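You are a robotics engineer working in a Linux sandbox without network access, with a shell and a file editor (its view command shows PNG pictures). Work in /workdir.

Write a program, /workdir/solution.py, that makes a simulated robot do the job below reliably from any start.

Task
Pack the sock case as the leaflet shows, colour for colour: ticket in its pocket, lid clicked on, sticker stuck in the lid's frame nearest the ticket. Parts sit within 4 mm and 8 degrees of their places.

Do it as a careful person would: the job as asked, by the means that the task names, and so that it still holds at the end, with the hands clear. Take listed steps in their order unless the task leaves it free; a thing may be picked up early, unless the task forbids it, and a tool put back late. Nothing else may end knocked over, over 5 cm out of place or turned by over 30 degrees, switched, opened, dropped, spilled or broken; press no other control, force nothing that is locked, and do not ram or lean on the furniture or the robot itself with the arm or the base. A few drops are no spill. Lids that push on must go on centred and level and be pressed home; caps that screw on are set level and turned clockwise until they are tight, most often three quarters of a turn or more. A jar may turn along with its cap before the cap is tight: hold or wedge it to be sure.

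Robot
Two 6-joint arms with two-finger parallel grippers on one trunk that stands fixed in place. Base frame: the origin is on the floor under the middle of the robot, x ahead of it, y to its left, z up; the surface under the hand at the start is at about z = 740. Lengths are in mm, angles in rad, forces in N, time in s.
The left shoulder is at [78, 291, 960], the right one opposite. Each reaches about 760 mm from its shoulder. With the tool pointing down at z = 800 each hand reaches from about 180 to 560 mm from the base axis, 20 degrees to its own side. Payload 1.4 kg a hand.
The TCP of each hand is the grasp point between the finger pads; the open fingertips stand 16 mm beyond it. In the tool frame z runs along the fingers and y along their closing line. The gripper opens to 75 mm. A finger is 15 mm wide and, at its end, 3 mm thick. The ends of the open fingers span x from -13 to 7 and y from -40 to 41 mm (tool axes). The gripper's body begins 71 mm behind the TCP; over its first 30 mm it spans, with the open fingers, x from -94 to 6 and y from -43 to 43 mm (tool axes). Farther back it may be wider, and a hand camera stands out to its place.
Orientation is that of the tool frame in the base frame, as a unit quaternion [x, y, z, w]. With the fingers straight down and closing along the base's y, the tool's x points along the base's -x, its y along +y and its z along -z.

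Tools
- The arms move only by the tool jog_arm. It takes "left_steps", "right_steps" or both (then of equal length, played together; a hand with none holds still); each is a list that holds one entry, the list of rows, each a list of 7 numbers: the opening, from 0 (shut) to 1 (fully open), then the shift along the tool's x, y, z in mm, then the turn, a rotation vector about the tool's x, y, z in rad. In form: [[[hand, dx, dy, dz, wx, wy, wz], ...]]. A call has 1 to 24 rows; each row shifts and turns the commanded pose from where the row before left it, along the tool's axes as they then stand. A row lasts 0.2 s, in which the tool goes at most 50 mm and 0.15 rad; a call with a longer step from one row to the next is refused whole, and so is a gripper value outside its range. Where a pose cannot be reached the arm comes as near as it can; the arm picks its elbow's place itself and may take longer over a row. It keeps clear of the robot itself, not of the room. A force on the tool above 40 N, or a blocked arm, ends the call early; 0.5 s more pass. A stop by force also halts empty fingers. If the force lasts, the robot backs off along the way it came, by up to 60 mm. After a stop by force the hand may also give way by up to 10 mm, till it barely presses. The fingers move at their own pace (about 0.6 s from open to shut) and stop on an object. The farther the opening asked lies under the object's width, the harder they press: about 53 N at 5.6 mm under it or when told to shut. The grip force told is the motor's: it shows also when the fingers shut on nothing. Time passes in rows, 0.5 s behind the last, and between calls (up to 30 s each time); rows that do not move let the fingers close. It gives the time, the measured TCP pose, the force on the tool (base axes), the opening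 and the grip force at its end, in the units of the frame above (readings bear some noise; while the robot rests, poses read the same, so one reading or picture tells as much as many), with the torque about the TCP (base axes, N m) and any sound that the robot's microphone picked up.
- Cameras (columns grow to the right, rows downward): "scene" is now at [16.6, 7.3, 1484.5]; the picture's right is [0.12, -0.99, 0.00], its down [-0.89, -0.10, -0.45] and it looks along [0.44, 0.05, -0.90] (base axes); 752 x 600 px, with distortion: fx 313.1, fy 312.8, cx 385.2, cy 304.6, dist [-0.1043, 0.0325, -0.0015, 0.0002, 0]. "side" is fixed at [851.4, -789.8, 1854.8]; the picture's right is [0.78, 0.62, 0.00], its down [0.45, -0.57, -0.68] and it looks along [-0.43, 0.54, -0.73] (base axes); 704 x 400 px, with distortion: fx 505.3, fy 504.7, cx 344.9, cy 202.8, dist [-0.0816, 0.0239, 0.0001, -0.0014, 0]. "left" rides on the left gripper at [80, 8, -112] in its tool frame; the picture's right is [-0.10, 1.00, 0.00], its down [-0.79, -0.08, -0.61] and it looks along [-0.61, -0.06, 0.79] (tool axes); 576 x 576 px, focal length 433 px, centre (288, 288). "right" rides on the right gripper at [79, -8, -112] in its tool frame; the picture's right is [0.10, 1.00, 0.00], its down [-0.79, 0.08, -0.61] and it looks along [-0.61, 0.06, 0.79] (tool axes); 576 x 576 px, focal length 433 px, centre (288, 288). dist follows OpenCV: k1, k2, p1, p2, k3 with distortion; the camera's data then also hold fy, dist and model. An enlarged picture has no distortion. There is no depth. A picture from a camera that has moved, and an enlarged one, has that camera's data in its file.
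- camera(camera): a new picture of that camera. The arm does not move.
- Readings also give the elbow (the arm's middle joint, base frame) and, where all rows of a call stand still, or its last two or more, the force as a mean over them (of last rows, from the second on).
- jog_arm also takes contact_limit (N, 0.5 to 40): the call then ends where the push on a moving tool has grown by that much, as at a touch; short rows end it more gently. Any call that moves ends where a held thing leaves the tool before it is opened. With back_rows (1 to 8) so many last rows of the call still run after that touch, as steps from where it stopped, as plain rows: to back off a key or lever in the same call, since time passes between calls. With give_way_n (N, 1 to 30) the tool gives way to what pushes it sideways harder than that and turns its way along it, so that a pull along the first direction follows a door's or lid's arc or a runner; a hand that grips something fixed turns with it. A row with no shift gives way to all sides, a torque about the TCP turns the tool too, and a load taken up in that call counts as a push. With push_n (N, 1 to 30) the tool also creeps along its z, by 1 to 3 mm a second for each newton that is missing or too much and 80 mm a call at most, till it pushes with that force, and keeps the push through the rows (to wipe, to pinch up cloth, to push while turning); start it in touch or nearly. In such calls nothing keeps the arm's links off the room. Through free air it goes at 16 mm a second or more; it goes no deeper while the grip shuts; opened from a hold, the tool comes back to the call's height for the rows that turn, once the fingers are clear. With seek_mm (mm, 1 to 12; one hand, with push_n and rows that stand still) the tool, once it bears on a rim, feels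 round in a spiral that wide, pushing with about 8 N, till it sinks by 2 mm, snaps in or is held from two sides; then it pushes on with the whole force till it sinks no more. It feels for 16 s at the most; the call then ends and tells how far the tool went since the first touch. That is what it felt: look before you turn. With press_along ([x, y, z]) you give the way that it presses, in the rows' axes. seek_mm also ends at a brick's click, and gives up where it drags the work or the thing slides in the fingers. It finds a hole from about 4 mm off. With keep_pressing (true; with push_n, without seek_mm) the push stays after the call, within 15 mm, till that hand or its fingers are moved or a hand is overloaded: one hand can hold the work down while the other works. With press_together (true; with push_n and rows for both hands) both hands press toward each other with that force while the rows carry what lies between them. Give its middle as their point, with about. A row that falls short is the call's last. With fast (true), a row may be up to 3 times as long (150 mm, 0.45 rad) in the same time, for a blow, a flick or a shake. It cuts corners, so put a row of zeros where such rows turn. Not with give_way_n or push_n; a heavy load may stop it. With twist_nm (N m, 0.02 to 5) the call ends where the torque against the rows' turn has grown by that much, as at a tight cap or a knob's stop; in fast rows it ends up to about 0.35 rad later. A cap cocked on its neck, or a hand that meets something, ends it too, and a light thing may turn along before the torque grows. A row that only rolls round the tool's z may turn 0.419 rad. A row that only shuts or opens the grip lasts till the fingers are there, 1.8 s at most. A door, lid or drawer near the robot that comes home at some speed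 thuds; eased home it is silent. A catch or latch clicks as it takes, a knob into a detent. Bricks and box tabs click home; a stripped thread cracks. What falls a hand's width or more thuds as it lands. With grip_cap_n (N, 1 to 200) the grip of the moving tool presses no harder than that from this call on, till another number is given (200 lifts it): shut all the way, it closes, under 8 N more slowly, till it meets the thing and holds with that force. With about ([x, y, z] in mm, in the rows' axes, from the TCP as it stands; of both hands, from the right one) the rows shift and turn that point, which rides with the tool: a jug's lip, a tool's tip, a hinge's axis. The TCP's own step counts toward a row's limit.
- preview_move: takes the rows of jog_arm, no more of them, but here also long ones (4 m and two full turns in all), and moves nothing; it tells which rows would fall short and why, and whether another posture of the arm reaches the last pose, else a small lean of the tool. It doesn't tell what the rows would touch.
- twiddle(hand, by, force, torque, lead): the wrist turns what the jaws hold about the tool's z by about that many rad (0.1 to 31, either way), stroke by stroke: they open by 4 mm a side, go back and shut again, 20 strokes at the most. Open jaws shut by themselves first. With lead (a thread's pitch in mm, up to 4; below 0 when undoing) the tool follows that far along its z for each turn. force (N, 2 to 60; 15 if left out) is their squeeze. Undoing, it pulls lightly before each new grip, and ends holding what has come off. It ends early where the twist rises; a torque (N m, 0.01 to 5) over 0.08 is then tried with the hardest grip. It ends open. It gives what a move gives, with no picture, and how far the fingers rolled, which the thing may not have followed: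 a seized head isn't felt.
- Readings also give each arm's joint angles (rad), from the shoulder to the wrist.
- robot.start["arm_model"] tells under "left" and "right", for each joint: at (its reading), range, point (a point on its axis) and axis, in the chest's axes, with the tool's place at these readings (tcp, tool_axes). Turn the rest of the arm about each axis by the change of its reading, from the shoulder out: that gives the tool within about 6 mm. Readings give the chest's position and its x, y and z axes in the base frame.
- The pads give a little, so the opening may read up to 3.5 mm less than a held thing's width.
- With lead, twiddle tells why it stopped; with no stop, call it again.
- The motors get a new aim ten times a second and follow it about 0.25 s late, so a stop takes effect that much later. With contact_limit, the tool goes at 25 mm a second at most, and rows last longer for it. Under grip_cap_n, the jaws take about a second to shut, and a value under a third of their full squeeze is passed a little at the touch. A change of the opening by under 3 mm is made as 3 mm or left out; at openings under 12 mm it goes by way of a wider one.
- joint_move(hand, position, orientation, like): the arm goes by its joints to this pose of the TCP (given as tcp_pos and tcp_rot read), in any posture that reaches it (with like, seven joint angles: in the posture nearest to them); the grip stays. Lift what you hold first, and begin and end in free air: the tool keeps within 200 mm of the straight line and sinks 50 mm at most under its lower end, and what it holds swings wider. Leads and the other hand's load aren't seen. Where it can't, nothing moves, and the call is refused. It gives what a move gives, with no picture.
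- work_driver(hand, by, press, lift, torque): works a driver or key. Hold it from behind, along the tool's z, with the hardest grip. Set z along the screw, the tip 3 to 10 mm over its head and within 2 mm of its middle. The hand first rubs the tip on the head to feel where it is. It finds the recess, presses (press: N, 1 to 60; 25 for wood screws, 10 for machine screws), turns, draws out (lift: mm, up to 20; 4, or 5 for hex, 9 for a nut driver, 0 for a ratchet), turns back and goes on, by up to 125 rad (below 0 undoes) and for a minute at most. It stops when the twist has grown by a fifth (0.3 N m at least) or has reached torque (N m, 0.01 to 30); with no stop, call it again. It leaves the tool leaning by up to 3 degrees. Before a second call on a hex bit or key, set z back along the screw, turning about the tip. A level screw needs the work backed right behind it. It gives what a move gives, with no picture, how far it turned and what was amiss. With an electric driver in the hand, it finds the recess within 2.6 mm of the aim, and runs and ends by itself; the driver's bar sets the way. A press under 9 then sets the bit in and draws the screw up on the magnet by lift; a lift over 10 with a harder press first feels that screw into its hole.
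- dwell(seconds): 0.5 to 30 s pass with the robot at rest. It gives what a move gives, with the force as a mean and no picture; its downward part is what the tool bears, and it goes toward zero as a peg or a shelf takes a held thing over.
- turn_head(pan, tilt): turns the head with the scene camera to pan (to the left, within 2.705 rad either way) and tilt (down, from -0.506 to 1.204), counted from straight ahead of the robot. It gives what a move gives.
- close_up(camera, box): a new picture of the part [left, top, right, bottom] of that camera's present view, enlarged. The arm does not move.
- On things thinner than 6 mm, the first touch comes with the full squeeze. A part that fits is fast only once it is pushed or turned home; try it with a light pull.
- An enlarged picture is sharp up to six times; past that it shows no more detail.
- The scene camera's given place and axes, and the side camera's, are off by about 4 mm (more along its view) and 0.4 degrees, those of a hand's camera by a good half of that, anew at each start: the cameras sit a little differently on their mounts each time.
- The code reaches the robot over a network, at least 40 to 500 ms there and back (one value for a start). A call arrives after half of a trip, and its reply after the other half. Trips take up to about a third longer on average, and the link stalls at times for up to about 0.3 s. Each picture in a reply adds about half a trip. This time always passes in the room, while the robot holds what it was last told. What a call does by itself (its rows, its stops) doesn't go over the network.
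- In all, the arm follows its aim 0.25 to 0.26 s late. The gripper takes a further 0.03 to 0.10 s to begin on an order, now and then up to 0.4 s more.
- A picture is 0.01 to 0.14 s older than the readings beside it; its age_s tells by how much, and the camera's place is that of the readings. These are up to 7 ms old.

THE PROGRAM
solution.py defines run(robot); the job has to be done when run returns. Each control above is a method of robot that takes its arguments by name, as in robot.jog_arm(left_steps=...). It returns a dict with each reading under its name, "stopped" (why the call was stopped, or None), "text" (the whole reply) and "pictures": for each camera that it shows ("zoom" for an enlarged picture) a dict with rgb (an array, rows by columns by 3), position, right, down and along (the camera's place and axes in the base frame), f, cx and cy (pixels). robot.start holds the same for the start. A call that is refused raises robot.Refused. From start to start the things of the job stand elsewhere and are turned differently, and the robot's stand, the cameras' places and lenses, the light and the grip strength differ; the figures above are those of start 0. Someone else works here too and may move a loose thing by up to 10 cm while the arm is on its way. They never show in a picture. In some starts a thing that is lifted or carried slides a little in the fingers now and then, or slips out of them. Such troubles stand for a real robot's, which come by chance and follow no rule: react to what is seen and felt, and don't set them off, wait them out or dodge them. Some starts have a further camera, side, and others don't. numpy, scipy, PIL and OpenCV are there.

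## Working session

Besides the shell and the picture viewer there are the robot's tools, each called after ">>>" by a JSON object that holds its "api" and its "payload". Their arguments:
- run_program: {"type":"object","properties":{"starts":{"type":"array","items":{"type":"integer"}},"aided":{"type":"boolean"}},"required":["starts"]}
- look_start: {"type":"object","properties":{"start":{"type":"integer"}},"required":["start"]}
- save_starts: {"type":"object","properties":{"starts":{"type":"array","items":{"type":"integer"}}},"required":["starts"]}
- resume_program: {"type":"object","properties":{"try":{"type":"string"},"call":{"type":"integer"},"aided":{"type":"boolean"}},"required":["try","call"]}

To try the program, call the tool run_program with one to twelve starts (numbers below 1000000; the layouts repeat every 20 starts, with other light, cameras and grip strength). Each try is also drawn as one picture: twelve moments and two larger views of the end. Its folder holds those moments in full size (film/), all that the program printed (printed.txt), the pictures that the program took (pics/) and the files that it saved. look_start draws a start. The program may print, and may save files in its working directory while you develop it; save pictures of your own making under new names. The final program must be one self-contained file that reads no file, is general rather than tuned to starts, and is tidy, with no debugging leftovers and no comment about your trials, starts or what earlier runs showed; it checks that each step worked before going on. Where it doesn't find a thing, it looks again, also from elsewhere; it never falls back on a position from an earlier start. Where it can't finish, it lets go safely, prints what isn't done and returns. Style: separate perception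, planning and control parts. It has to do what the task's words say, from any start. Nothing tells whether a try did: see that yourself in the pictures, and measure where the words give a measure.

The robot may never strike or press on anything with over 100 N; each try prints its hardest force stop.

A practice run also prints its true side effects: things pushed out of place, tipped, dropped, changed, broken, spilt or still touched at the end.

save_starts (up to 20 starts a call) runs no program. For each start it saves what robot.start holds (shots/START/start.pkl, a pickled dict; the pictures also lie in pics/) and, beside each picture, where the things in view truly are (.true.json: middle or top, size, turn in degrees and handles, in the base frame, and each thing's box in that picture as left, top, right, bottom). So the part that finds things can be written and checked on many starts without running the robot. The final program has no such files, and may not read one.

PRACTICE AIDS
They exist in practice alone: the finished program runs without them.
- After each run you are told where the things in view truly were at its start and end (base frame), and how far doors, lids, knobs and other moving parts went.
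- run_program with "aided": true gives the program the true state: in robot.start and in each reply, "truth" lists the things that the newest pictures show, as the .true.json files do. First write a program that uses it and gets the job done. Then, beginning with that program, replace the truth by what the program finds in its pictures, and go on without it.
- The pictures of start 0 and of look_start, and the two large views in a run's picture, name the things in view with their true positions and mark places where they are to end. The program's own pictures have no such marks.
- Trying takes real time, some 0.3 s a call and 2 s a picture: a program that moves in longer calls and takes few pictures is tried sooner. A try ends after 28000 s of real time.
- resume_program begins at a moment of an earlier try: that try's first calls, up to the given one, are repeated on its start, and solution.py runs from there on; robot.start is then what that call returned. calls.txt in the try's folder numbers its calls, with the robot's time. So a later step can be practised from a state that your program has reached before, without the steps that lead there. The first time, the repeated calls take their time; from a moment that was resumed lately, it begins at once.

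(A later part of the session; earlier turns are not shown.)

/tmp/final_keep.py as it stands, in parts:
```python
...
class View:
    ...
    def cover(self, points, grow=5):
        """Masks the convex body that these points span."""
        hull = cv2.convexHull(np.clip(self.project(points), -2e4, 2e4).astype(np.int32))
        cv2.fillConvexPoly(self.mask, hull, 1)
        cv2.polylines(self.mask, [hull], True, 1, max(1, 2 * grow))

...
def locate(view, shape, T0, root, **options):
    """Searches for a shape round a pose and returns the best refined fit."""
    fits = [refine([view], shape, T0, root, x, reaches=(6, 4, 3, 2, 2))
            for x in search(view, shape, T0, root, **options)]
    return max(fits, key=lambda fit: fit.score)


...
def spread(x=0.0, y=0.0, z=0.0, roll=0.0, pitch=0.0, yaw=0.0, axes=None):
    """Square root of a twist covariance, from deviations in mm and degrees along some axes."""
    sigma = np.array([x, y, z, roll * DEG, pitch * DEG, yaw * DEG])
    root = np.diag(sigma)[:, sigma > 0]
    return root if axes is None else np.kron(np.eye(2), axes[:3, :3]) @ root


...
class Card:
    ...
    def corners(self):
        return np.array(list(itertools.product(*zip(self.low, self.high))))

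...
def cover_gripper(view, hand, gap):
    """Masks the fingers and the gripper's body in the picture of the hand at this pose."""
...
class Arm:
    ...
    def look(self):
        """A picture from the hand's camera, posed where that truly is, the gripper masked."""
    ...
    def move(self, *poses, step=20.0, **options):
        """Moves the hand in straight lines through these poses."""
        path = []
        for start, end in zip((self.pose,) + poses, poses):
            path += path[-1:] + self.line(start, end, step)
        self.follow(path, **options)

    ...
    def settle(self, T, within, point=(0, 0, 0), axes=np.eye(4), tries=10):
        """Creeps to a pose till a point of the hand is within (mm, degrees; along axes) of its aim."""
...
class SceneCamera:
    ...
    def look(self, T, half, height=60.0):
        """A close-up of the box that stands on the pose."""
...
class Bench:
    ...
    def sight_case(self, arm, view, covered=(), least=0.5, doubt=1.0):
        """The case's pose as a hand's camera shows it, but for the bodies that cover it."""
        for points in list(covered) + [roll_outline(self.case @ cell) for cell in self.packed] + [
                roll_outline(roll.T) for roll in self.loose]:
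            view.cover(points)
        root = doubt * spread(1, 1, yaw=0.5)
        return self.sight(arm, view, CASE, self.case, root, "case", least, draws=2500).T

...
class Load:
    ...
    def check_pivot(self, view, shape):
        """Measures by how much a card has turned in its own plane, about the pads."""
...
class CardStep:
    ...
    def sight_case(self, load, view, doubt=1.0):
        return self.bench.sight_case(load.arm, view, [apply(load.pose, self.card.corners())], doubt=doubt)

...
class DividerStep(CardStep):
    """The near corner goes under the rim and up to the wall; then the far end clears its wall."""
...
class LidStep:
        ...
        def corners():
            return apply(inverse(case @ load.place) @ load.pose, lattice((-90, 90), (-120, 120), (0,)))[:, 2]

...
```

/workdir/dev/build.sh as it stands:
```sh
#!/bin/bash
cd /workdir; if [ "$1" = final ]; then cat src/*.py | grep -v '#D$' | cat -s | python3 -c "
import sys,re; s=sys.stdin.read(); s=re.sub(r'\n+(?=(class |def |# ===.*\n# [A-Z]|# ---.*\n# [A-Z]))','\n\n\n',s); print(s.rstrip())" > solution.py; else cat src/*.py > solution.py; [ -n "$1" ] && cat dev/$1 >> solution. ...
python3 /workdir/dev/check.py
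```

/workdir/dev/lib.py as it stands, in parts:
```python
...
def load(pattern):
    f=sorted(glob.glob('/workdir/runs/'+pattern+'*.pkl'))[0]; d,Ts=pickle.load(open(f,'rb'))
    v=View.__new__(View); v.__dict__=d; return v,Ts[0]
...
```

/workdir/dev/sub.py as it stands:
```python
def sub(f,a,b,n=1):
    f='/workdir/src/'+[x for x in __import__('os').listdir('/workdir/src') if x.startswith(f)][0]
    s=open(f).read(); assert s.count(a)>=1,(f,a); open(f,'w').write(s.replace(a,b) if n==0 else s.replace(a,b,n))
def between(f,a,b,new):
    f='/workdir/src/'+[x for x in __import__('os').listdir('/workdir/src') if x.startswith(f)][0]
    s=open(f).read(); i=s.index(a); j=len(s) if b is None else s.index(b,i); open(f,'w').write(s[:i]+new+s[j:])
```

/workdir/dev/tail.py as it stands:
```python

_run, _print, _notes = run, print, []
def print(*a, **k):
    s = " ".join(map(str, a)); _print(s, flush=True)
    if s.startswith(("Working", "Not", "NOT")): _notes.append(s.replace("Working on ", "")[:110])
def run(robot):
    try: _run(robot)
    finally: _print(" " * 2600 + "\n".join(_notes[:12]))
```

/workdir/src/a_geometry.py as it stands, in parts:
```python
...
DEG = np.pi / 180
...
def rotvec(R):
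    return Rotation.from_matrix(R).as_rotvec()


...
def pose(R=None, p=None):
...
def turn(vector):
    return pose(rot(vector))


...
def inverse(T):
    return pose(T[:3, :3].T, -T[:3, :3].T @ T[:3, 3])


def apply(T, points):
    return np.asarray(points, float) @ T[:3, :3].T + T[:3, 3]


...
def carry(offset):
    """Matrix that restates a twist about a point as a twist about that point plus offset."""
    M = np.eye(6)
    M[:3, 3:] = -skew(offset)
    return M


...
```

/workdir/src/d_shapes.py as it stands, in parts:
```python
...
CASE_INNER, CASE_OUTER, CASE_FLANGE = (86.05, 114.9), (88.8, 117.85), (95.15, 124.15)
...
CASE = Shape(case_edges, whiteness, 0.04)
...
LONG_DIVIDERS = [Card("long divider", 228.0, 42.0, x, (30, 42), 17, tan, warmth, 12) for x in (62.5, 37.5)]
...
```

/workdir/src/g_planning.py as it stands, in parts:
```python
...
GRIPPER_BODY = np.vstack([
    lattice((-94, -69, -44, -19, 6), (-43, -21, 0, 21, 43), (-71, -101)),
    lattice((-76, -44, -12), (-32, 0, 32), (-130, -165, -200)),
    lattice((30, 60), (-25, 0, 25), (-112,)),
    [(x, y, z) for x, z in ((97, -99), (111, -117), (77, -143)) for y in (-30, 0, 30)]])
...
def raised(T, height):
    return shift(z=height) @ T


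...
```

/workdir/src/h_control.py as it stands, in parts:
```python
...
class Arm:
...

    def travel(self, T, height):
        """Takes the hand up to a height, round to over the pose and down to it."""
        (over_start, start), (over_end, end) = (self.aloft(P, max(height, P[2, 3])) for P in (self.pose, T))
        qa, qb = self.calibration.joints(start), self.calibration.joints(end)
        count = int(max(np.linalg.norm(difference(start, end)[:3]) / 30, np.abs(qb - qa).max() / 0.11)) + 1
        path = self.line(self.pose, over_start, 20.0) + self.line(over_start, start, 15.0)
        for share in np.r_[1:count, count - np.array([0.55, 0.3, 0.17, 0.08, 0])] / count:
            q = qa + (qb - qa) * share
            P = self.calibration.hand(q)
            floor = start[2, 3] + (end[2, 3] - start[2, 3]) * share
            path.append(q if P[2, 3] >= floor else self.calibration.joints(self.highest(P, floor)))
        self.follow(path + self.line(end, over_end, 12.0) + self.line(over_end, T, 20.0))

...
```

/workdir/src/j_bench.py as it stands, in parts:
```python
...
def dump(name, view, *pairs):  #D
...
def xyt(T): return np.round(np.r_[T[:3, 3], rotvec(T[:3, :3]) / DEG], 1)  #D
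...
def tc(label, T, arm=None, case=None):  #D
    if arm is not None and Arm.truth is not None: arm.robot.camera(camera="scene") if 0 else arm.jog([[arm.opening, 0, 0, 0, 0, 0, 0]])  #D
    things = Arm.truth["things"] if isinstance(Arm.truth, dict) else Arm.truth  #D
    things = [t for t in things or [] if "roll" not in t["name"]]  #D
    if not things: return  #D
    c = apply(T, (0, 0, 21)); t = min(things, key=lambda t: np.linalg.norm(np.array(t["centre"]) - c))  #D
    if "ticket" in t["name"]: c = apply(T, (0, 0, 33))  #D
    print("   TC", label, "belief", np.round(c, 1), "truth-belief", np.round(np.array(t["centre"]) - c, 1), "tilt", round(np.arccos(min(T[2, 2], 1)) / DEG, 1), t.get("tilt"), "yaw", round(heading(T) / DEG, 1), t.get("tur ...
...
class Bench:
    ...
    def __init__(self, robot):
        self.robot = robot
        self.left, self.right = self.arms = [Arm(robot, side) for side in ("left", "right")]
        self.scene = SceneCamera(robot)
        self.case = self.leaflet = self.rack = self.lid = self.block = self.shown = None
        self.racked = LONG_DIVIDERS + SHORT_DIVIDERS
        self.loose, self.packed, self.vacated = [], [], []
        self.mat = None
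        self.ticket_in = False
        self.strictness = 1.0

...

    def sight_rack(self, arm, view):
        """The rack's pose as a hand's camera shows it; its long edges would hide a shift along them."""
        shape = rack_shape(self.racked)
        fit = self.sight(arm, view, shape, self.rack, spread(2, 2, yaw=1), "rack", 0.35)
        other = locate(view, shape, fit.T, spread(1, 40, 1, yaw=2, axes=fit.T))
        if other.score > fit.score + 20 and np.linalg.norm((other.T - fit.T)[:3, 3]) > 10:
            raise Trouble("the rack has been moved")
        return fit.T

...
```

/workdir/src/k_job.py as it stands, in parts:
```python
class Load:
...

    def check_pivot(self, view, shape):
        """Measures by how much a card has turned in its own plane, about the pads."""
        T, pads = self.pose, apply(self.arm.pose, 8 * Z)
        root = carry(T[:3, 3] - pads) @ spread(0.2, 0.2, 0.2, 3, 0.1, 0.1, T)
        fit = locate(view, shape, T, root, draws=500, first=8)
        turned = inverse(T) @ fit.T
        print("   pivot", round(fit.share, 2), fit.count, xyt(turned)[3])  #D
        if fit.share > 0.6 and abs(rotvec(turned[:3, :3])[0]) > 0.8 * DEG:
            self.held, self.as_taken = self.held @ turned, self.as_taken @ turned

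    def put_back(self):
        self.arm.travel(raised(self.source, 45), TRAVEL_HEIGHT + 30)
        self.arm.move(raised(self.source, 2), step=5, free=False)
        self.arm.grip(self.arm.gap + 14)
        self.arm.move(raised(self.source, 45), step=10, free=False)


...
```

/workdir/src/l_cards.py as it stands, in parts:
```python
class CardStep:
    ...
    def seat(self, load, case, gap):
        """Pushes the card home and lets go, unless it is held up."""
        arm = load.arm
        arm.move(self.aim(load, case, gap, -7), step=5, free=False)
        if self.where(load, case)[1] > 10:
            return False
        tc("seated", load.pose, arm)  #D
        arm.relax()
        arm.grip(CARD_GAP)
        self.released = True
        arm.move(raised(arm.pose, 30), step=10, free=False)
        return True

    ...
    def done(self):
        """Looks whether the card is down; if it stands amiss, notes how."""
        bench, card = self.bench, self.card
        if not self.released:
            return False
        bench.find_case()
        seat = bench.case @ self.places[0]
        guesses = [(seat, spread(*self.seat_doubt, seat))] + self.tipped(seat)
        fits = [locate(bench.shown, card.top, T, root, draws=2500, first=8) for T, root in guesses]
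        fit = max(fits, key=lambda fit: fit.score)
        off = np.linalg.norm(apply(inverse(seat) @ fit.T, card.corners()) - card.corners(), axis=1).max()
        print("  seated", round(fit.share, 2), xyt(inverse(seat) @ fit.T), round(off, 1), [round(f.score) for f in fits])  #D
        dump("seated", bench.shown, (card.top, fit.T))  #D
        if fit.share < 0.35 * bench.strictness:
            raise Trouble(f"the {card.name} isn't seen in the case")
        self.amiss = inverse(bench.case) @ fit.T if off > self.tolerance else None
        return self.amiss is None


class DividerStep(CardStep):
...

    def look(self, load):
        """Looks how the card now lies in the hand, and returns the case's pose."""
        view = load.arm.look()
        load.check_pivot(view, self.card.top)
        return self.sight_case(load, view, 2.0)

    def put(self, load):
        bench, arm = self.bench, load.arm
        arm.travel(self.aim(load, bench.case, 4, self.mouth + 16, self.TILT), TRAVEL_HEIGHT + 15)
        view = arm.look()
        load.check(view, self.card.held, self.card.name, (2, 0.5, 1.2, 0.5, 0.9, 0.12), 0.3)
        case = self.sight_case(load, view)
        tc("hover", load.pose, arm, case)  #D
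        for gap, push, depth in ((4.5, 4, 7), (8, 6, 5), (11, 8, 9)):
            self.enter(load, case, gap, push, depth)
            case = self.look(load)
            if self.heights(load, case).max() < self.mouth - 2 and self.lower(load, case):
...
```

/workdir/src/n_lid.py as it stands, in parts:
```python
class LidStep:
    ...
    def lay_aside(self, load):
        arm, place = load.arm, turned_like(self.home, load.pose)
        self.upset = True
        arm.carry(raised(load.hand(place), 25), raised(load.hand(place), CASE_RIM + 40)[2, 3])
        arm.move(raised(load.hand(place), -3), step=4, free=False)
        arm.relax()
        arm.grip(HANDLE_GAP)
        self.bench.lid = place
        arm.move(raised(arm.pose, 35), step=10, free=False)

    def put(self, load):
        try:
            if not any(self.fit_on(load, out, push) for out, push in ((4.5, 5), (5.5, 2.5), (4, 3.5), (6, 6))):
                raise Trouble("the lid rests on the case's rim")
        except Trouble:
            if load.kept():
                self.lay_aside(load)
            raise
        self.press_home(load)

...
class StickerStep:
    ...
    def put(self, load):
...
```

View /workdir/view/a.png

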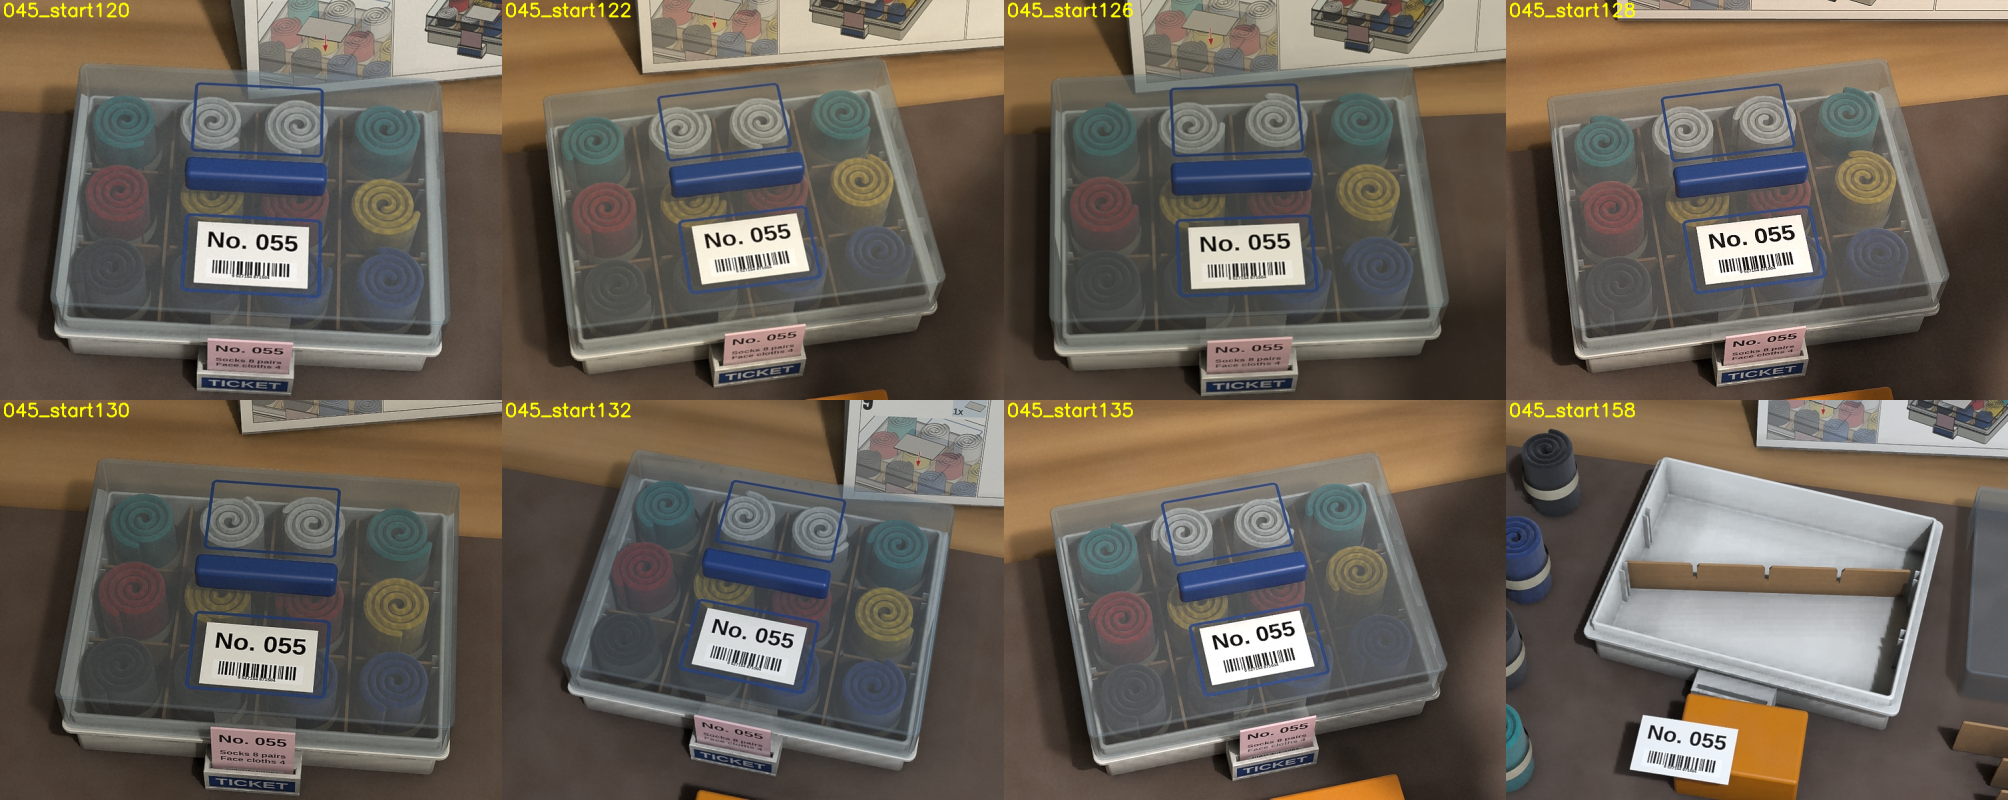

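```bash
cd /workdir; cp -r src dev/src_v1; cat > /tmp/e.py <<'E'
import sys; sys.path.insert(0,'/workdir/dev')
from sub import sub,between
sub('h_','''    def travel(self, T, height):''','''    def rise(self, height):
        """Takes the hand straight up out of a narrow place, and sees that it gets there."""
        T = raised(self.pose, height)
        self.move(T, step=10, free=False)
        self.settle(T, (5, 5, 9, 4, 4, 4), tries=3)

    def travel(self, T, height):''')
sub('l_','''        arm.move(raised(arm.pose, 30), step=10, free=False)
        return True''','''        arm.rise(30)
        return True''')
sub('m_','''        arm.move(raised(arm.pose, 35), step=10, free=False)''','''        arm.rise(35)''')
sub('n_','''        arm.move(raised(arm.pose, 35), step=10, free=False)''','''        arm.rise(35)''',0)
sub('k_','''        arm.move(raised(arm.pose, 30), step=10, free=False)''','''        arm.rise(30)''')
between('k_','    def check_pivot(','    def put_back','''    def check_pivot(self, view, shape, doubt=0.2, least=0.8):
        """Measures by how much a card has turned in its own plane, about the pads; least is in degrees."""
        T = self.pose
        pads = pose(p=apply(inverse(self.held), 8 * Z))
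        root = carry((T - T @ pads)[:3, 3]) @ spread(doubt, doubt, doubt, 3, 0.1, 0.1 + doubt / 8, T)
        fit = locate(view, shape, T, root, draws=1500, first=8)
        angle = rotvec((inverse(T) @ fit.T)[:3, :3])[0]
        print("   pivot", doubt, round(fit.share, 2), fit.count, xyt(inverse(T) @ fit.T))  #D
        if doubt > 0.2: dump("pivot", view, (shape, fit.T))  #D
        if fit.share > 0.6 and abs(angle) > least * DEG:
            turned = pads @ turn(X * angle) @ inverse(pads)
            self.held, self.as_taken = self.held @ turned, self.as_taken @ turned

''')
between('l_','    def look(self, load):','    def put(self, load):','''    def look(self, load):
        """Looks how the card now lies in the hand, and returns the case's pose.

        The head's camera sees a long divider from the side, also where the wall hides it from the hand's.
        """
        view = load.arm.look()
        load.check_pivot(view, self.card.top)
        case = self.sight_case(load, view, 2.0)
        if self.between_guides:
            view = self.bench.view_past_hand(load.arm, case)
            if view is not None:
                load.check_pivot(view, self.card.top, 1.0, 1.5)
        tc("look", load.pose, load.arm)  #D
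        return case

''')
sub('j_','''    def sight_rack(self, arm, view):''','''    def view_past_hand(self, arm, case):
        """The head's picture of the case with a hand over it, posed to agree with that hand's case."""
        view = self.scene.look(self.case, np.add(CASE_FLANGE, 25), 90)
        cover_gripper(view, self.case @ inverse(case) @ arm.pose, arm.gap)
        view.cover(apply(self.case @ inverse(case) @ arm.pose, GRIPPER_BODY))
        fit = locate(view, CASE, self.case, spread(4, 4, yaw=2), draws=2500)
        print("   past hand", round(fit.share, 2), fit.count, xyt(inverse(self.case) @ fit.T))  #D
        view.T = case @ inverse(fit.T) @ view.T
        self.cover_dividers(view, case)
        return view if fit.share > 0.45 else None

    def cover_dividers(self, view, case):
        """Masks the top edges of the dividers that are in their places."""
        for top in self.fitted:
            view.cover(apply(case, top))

    def sight_rack(self, arm, view):''')
sub('j_','self.loose, self.packed, self.vacated = [], [], []','self.fitted, self.loose, self.packed, self.vacated = [], [], [], []')
sub('l_','''        fit = max(fits, key=lambda fit: fit.score)
        off =''','''        fit = max(fits, key=lambda fit: fit.score)
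        if fit.share < 0.35:
            bench.cover_dividers(bench.shown, bench.case)
            wide = locate(bench.shown, card.top, seat, spread(20, 3, 1, 0.5, 1.5, 9, seat), draws=20000)
            print("  wide", round(wide.share, 2), xyt(inverse(seat) @ wide.T))  #D
            fit = wide if wide.share > 0.55 else fit
        off =''')
sub('l_','''        self.amiss = inverse(bench.case) @ fit.T if off > self.tolerance else None
''','''        self.amiss = inverse(bench.case) @ fit.T if off > self.tolerance else None
        if self.amiss is None:
            bench.fitted.append(apply(self.places[0], card.corners()[1::2]))
''')
E
python3 /tmp/e.py; cat > dev/only.py <<'E'
ONLY=[0,1,2]
_enter=DividerStep.enter
def enter(self,load,case,gap,push,depth):
    self.n=getattr(self,'n',0)+1
    _enter(self,load,case,gap,-3.5 if self.n==1 and self.card is LONG_DIVIDERS[PROVOKE] else push,depth)
PROVOKE=1
DividerStep.enter=enter
E
dev/build.sh only.py; cat src/a_geometry.py | sed -n 20,102p
```

```text
DUPLICATES ['DividerStep']
X, Y, Z = np.eye(3)
DEG = np.pi / 180


def rot(vector):
    return Rotation.from_rotvec(np.asarray(vector, float)).as_matrix()


def rotvec(R):
    return Rotation.from_matrix(R).as_rotvec()


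def unit(v):
    return v / np.linalg.norm(v)


def skew(v):
    return np.array([[0, -v[2], v[1]], [v[2], 0, -v[0]], [-v[1], v[0], 0]])


def pose(R=None, p=None):
    T = np.eye(4)
    if R is not None:
        T[:3, :3] = R
    if p is not None:
        T[:3, 3] = p
    return T


def shift(x=0.0, y=0.0, z=0.0):
    return pose(p=(x, y, z))


def turn(vector):
    return pose(rot(vector))


def level(x, y, z, yaw=0.0):
    return pose(rot(Z * yaw), (x, y, z))


def inverse(T):
    return pose(T[:3, :3].T, -T[:3, :3].T @ T[:3, 3])


def apply(T, points):
    return np.asarray(points, float) @ T[:3, :3].T + T[:3, 3]


def heading(T):
    return np.arctan2(T[1, 0], T[0, 0])


def difference(A, B):
    """The twist (shift, turn about A's origin, in base axes) that takes pose A to pose B."""
    return np.r_[B[:3, 3] - A[:3, 3], rotvec(B[:3, :3] @ A[:3, :3].T)]


def displaced(T, twist):
    return pose(rot(twist[3:]) @ T[:3, :3], T[:3, 3] + twist[:3])


def carry(offset):
    """Matrix that restates a twist about a point as a twist about that point plus offset."""
    M = np.eye(6)
    M[:3, 3:] = -skew(offset)
    return M


def orthonormal(R):
    u, _, v = np.linalg.svd(R)
    return u @ v


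def lattice(xs, ys, zs):
    return np.array(list(itertools.product(xs, ys, zs)), float)


def tool(yaw=0.0, pitch=0.0, roll=0.0):
    """Fingers down, pointing away from the camera's side by pitch; yaw 0 has the camera at -x."""
    return turn(Z * yaw) @ pose(np.diag([-1.0, 1.0, -1.0])) @ turn(-Y * pitch) @ turn(X * roll)
```

>>> {"api": "run_program", "payload": {"starts": [158,1,13,0,11,8], "aided": true}}

```text
start 158: the program ran to its end; ended at 305 s after 176 calls; force stops 0; side effects: none; picture: runs/049_start158/film.png
truly, at the start (base frame, mm): long divider middle [446.0, -210.0, 774.0], turned -90.0 degrees; long divider middle [421.0, -210.0, 774.0], turned -90.0 degrees; short divider middle [396.0, -210.0, 774.0], turned -90.0 degrees; short divider middle [371.0, -210.0, 774.0], turned -90.0 degrees; short divider middle [346.0, -210.0, 774.0], turned -90.0 degrees; pink ticket middle [321.0, -210.0, 786.0], turned -90.0 degrees; teal rolled face cloth middle [417.0, 370.0, 782.0], turned -120.0 degrees; white rolled face cloth middle [632.0, 427.0, 782.0], turned -122.0 degrees; white rolled face cloth middle [727.0, 522.0, 764.0], turned 83.0 degrees; teal rolled face cloth middle [348.0, 234.0, 782.0], turned 3.0 degrees; red sock roll middle [515.0, 346.0, 782.0], turned 98.0 degrees; yellow sock roll middle [576.0, 528.0, 782.0], turned 168.0 degrees; red sock roll middle [496.0, 463.0, 782.0], turned -69.0 degrees; yellow sock roll middle [349.0, 451.0, 782.0], turned -84.0 degrees; black sock roll middle [610.0, 264.0, 782.0], turned -74.0 degrees; black sock roll middle [430.0, 262.0, 782.0], turned -23.0 degrees
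truly, at the end (base frame, mm): long divider middle [563.0, 59.0, 774.0], turned -96.0 degrees; long divider middle [506.0, 66.0, 774.0], turned -96.0 degrees; short divider middle [397.0, -210.0, 774.0], turned -89.0 degrees; short divider middle [372.0, -211.0, 774.0], turned -89.0 degrees; short divider middle [347.0, -211.0, 774.0], turned -89.0 degrees; pink ticket middle [322.0, -211.0, 786.0], turned -89.0 degrees; teal rolled face cloth middle [417.0, 370.0, 782.0], turned -120.0 degrees; white rolled face cloth middle [632.0, 427.0, 782.0], turned -122.0 degrees; white rolled face cloth middle [727.0, 522.0, 764.0], turned 83.0 degrees; teal rolled face cloth middle [348.0, 234.0, 782.0], turned 3.0 degrees; red sock roll middle [515.0, 346.0, 782.0], turned 98.0 degrees; yellow sock roll middle [576.0, 528.0, 782.0], turned 168.0 degrees; red sock roll middle [496.0, 463.0, 782.0], turned -69.0 degrees; yellow sock roll middle [349.0, 451.0, 782.0], turned -84.0 degrees; black sock roll middle [610.0, 264.0, 782.0], turned -74.0 degrees; black sock roll middle [430.0, 262.0, 782.0], turned -23.0 degrees

start 1: the program ran to its end; ended at 352 s after 162 calls; force stops 0; side effects: none; picture: runs/049_start1/film.png
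truly, at the start (base frame, mm): long divider middle [446.0, -210.0, 774.0], turned -90.0 degrees; long divider middle [421.0, -210.0, 774.0], turned -90.0 degrees; short divider middle [396.0, -210.0, 774.0], turned -90.0 degrees; short divider middle [371.0, -210.0, 774.0], turned -90.0 degrees; short divider middle [346.0, -210.0, 774.0], turned -90.0 degrees; pink ticket middle [321.0, -210.0, 786.0], turned -90.0 degrees; teal rolled face cloth middle [402.0, 335.0, 782.0], turned -88.0 degrees; white rolled face cloth middle [623.0, 337.0, 782.0], turned -26.0 degrees; white rolled face cloth middle [610.0, 510.0, 782.0], turned 4.0 degrees; teal rolled face cloth middle [371.0, 425.0, 782.0], turned -115.0 degrees; red sock roll middle [341.0, 313.0, 782.0], turned -3.0 degrees; yellow sock roll middle [575.0, 430.0, 782.0], turned -89.0 degrees; red sock roll middle [493.0, 519.0, 782.0], turned -7.0 degrees; yellow sock roll middle [505.0, 369.0, 782.0], turned 73.0 degrees; black sock roll middle [610.0, 264.0, 782.0], turned -74.0 degrees; black sock roll middle [397.0, 236.0, 782.0], turned -100.0 degrees
truly, at the end (base frame, mm): long divider middle [556.0, 55.0, 774.0], turned -99.0 degrees; long divider middle [498.0, 64.0, 774.0], turned -99.0 degrees; short divider middle [395.0, -210.0, 774.0], turned -90.0 degrees; short divider middle [370.0, -210.0, 774.0], turned -90.0 degrees; short divider middle [344.0, -210.0, 774.0], turned -90.0 degrees; pink ticket middle [319.0, -210.0, 786.0], turned -90.0 degrees; teal rolled face cloth middle [402.0, 335.0, 782.0], turned -88.0 degrees; white rolled face cloth middle [623.0, 337.0, 782.0], turned -26.0 degrees; white rolled face cloth middle [610.0, 510.0, 782.0], turned 4.0 degrees; teal rolled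 face cloth middle [371.0, 425.0, 782.0], turned -115.0 degrees; red sock roll middle [341.0, 313.0, 782.0], turned -3.0 degrees; yellow sock roll middle [575.0, 430.0, 782.0], turned -89.0 degrees; red sock roll middle [493.0, 519.0, 782.0], turned -7.0 degrees; yellow sock roll middle [505.0, 369.0, 782.0], turned 73.0 degrees; black sock roll middle [610.0, 264.0, 782.0], turned -74.0 degrees; black sock roll middle [397.0, 236.0, 782.0], turned -100.0 degrees

start 13: the program ran to its end; ended at 496 s after 310 calls; force stops 0; side effects: none; picture: runs/049_start13/film.png
truly, at the start (base frame, mm): long divider middle [446.0, -210.0, 774.0], turned -90.0 degrees; long divider middle [421.0, -210.0, 774.0], turned -90.0 degrees; short divider middle [396.0, -210.0, 774.0], turned -90.0 degrees; short divider middle [371.0, -210.0, 774.0], turned -90.0 degrees; short divider middle [346.0, -210.0, 774.0], turned -90.0 degrees; pink ticket middle [321.0, -210.0, 786.0], turned -90.0 degrees; teal rolled face cloth middle [523.0, 259.0, 782.0], turned 162.0 degrees; white rolled face cloth middle [527.0, 427.0, 782.0], turned -125.0 degrees; white rolled face cloth middle [521.0, 500.0, 782.0], turned 96.0 degrees; teal rolled face cloth middle [342.0, 436.0, 782.0], turned -94.0 degrees; red sock roll middle [433.0, 526.0, 782.0], turned -124.0 degrees; yellow sock roll middle [624.0, 430.0, 782.0], turned -42.0 degrees; red sock roll middle [340.0, 321.0, 782.0], turned 88.0 degrees; yellow sock roll middle [446.0, 283.0, 782.0], turned -81.0 degrees; black sock roll middle [610.0, 264.0, 782.0], turned -74.0 degrees; black sock roll middle [359.0, 185.0, 782.0], turned 120.0 degrees
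truly, at the end (base frame, mm): long divider middle [560.0, 56.0, 774.0], turned -98.0 degrees; long divider middle [502.0, 63.0, 774.0], turned -98.0 degrees; short divider middle [397.0, -210.0, 774.0], turned -90.0 degrees; short divider middle [372.0, -210.0, 774.0], turned -90.0 degrees; short divider middle [347.0, -211.0, 774.0], turned -90.0 degrees; pink ticket middle [322.0, -211.0, 786.0], turned -90.0 degrees; teal rolled face cloth middle [523.0, 259.0, 782.0], turned 162.0 degrees; white rolled face cloth middle [527.0, 427.0, 782.0], turned -124.0 degrees; white rolled face cloth middle [521.0, 500.0, 782.0], turned 96.0 degrees; teal rolled face cloth middle [342.0, 436.0, 782.0], turned -94.0 degrees; red sock roll middle [433.0, 526.0, 782.0], turned -124.0 degrees; yellow sock roll middle [624.0, 430.0, 782.0], turned -42.0 degrees; red sock roll middle [340.0, 321.0, 782.0], turned 88.0 degrees; yellow sock roll middle [446.0, 283.0, 782.0], turned -81.0 degrees; black sock roll middle [610.0, 264.0, 782.0], turned -74.0 degrees; black sock roll middle [359.0, 185.0, 782.0], turned 120.0 degrees
                                                                                                                                                                                                                                                                                                                                                                                                                                                                                                                                                                                                                                                                                                                                                                                                                                                                                                                                                                                                                                                                                                                                                                                                                                                                                                               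                                                                                                                                                                                                                                                                                                                                                                                                                                                                                                                                                                                                                                                                                                                                                                                                                                                                                                                                                                                                                                                                                                                                                                                                                     the long divider in its place: the long divider doesn't go down

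start 0: the program ran to its end; ended at 314 s after 142 calls; force stops 0; side effects: none; picture: runs/049_start0/film.png
truly, at the start (base frame, mm): long divider middle [346.0, -310.0, 774.0], turned -90.0 degrees; long divider middle [321.0, -310.0, 774.0], turned -90.0 degrees; short divider middle [296.0, -310.0, 774.0], turned -90.0 degrees; short divider middle [271.0, -310.0, 774.0], turned -90.0 degrees; short divider middle [246.0, -310.0, 774.0], turned -90.0 degrees; pink ticket middle [221.0, -310.0, 786.0], turned -90.0 degrees; teal rolled face cloth middle [297.0, 288.0, 782.0], turned -4.0 degrees; white rolled face cloth middle [447.0, 164.0, 782.0], turned -164.0 degrees; white rolled face cloth middle [499.0, 368.0, 782.0], turned 179.0 degrees; teal rolled face cloth middle [321.0, 367.0, 782.0], turned -179.0 degrees; red sock roll middle [415.0, 246.0, 782.0], turned 98.0 degrees; yellow sock roll middle [540.0, 285.0, 782.0], turned 10.0 degrees; red sock roll middle [415.0, 410.0, 782.0], turned -168.0 degrees; yellow sock roll middle [415.0, 328.0, 782.0], turned -121.0 degrees; black sock roll middle [258.0, 81.0, 782.0], turned 27.0 degrees; black sock roll middle [302.0, 176.0, 782.0], turned -7.0 degrees
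truly, at the end (base frame, mm): long divider middle [485.0, -11.0, 774.0], turned 90.0 degrees; long divider middle [427.0, -11.0, 774.0], turned 90.0 degrees; short divider middle [296.0, -310.0, 774.0], turned -90.0 degrees; short divider middle [271.0, -310.0, 774.0], turned -90.0 degrees; short divider middle [246.0, -310.0, 774.0], turned -90.0 degrees; pink ticket middle [221.0, -310.0, 786.0], turned -90.0 degrees; teal rolled face cloth middle [297.0, 288.0, 782.0], turned -4.0 degrees; white rolled face cloth middle [447.0, 164.0, 782.0], turned -164.0 degrees; white rolled face cloth middle [499.0, 368.0, 782.0], turned 179.0 degrees; teal rolled face cloth middle [321.0, 367.0, 782.0], turned -179.0 degrees; red sock roll middle [415.0, 246.0, 782.0], turned 98.0 degrees; yellow sock roll middle [540.0, 285.0, 782.0], turned 10.0 degrees; red sock roll middle [415.0, 410.0, 782.0], turned -168.0 degrees; yellow sock roll middle [415.0, 328.0, 782.0], turned -121.0 degrees; black sock roll middle [258.0, 81.0, 782.0], turned 27.0 degrees; black sock roll middle [302.0, 176.0, 782.0], turned -7.0 degrees

start 11: the program ran to its end; ended at 357 s after 204 calls; force stops 0; side effects: none; picture: runs/049_start11/film.png
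truly, at the start (base frame, mm): long divider middle [296.0, -210.0, 774.0], turned -90.0 degrees; long divider middle [271.0, -210.0, 774.0], turned -90.0 degrees; short divider middle [246.0, -210.0, 774.0], turned -90.0 degrees; short divider middle [221.0, -210.0, 774.0], turned -90.0 degrees; short divider middle [196.0, -210.0, 774.0], turned -90.0 degrees; teal rolled face cloth middle [193.0, 313.0, 782.0], turned 155.0 degrees; white rolled face cloth middle [253.0, 195.0, 782.0], turned -2.0 degrees; white rolled face cloth middle [469.0, 528.0, 782.0], turned 94.0 degrees; teal rolled face cloth middle [270.0, 428.0, 782.0], turned 51.0 degrees; red sock roll middle [365.0, 346.0, 782.0], turned 98.0 degrees; yellow sock roll middle [460.0, 428.0, 782.0], turned 145.0 degrees; red sock roll middle [365.0, 510.0, 782.0], turned -168.0 degrees; yellow sock roll middle [365.0, 428.0, 782.0], turned -121.0 degrees; black sock roll middle [512.0, 262.0, 782.0], turned -163.0 degrees; black sock roll middle [352.0, 262.0, 782.0], turned -33.0 degrees; blue sock roll middle [482.0, 340.0, 782.0], turned -53.0 degrees
truly, at the end (base frame, mm): long divider middle [437.0, 89.0, 774.0], turned -90.0 degrees; long divider middle [379.0, 89.0, 774.0], turned -90.0 degrees; short divider middle [285.0, -209.0, 774.0], turned -90.0 degrees; short divider middle [260.0, -209.0, 774.0], turned -90.0 degrees; short divider middle [235.0, -209.0, 774.0], turned -90.0 degrees; pink ticket middle [210.0, -209.0, 786.0], turned -90.0 degrees; teal rolled face cloth middle [193.0, 313.0, 782.0], turned 155.0 degrees; white rolled face cloth middle [253.0, 195.0, 782.0], turned -2.0 degrees; white rolled face cloth middle [469.0, 528.0, 782.0], turned 94.0 degrees; teal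 rolled face cloth middle [270.0, 428.0, 782.0], turned 51.0 degrees; red sock roll middle [365.0, 346.0, 782.0], turned 98.0 degrees; yellow sock roll middle [460.0, 428.0, 782.0], turned 145.0 degrees; red sock roll middle [365.0, 510.0, 782.0], turned -168.0 degrees; yellow sock roll middle [365.0, 428.0, 782.0], turned -121.0 degrees; black sock roll middle [512.0, 262.0, 782.0], turned -163.0 degrees; black sock roll middle [352.0, 262.0, 782.0], turned -33.0 degrees

start 8: the program ran to its end; ended at 231 s after 112 calls; force stops 0; side effects: none; picture: runs/049_start8/film.png
truly, at the start (base frame, mm): long divider middle [346.0, -410.0, 774.0], turned -90.0 degrees; long divider middle [321.0, -410.0, 774.0], turned -90.0 degrees; short divider middle [296.0, -410.0, 774.0], turned -90.0 degrees; short divider middle [271.0, -410.0, 774.0], turned -90.0 degrees; short divider middle [246.0, -410.0, 774.0], turned -90.0 degrees; pink ticket middle [221.0, -410.0, 786.0], turned -90.0 degrees; teal rolled face cloth middle [558.0, 59.0, 782.0], turned -65.0 degrees; white rolled face cloth middle [486.0, 58.0, 782.0], turned 97.0 degrees; white rolled face cloth middle [518.0, 321.0, 782.0], turned 57.0 degrees; teal rolled face cloth middle [274.0, 190.0, 782.0], turned -71.0 degrees; red sock roll middle [415.0, 146.0, 782.0], turned 98.0 degrees; yellow sock roll middle [555.0, 230.0, 782.0], turned -20.0 degrees; red sock roll middle [414.0, 327.0, 782.0], turned 27.0 degrees; yellow sock roll middle [479.0, 219.0, 782.0], turned -77.0 degrees; black sock roll middle [275.0, -16.0, 782.0], turned 62.0 degrees; black sock roll middle [301.0, 102.0, 782.0], turned -73.0 degrees
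truly, at the end (base frame, mm): long divider middle [486.0, -111.0, 774.0], turned 90.0 degrees; long divider middle [428.0, -111.0, 774.0], turned 90.0 degrees; short divider middle [297.0, -409.0, 774.0], turned -90.0 degrees; short divider middle [272.0, -409.0, 774.0], turned -90.0 degrees; short divider middle [247.0, -410.0, 774.0], turned -90.0 degrees; pink ticket middle [222.0, -410.0, 786.0], turned -90.0 degrees; teal rolled face cloth middle [558.0, 59.0, 782.0], turned -65.0 degrees; white rolled face cloth middle [486.0, 58.0, 782.0], turned 97.0 degrees; white rolled face cloth middle [518.0, 321.0, 782.0], turned 57.0 degrees; teal rolled face cloth middle [274.0, 190.0, 782.0], turned -71.0 degrees; red sock roll middle [415.0, 146.0, 782.0], turned 98.0 degrees; yellow sock roll middle [555.0, 230.0, 782.0], turned -20.0 degrees; red sock roll middle [414.0, 327.0, 782.0], turned 27.0 degrees; yellow sock roll middle [479.0, 219.0, 782.0], turned -77.0 degrees; black sock roll middle [275.0, -16.0, 782.0], turned 63.0 degrees; black sock roll middle [301.0, 102.0, 782.0], turned -73.0 degrees
```

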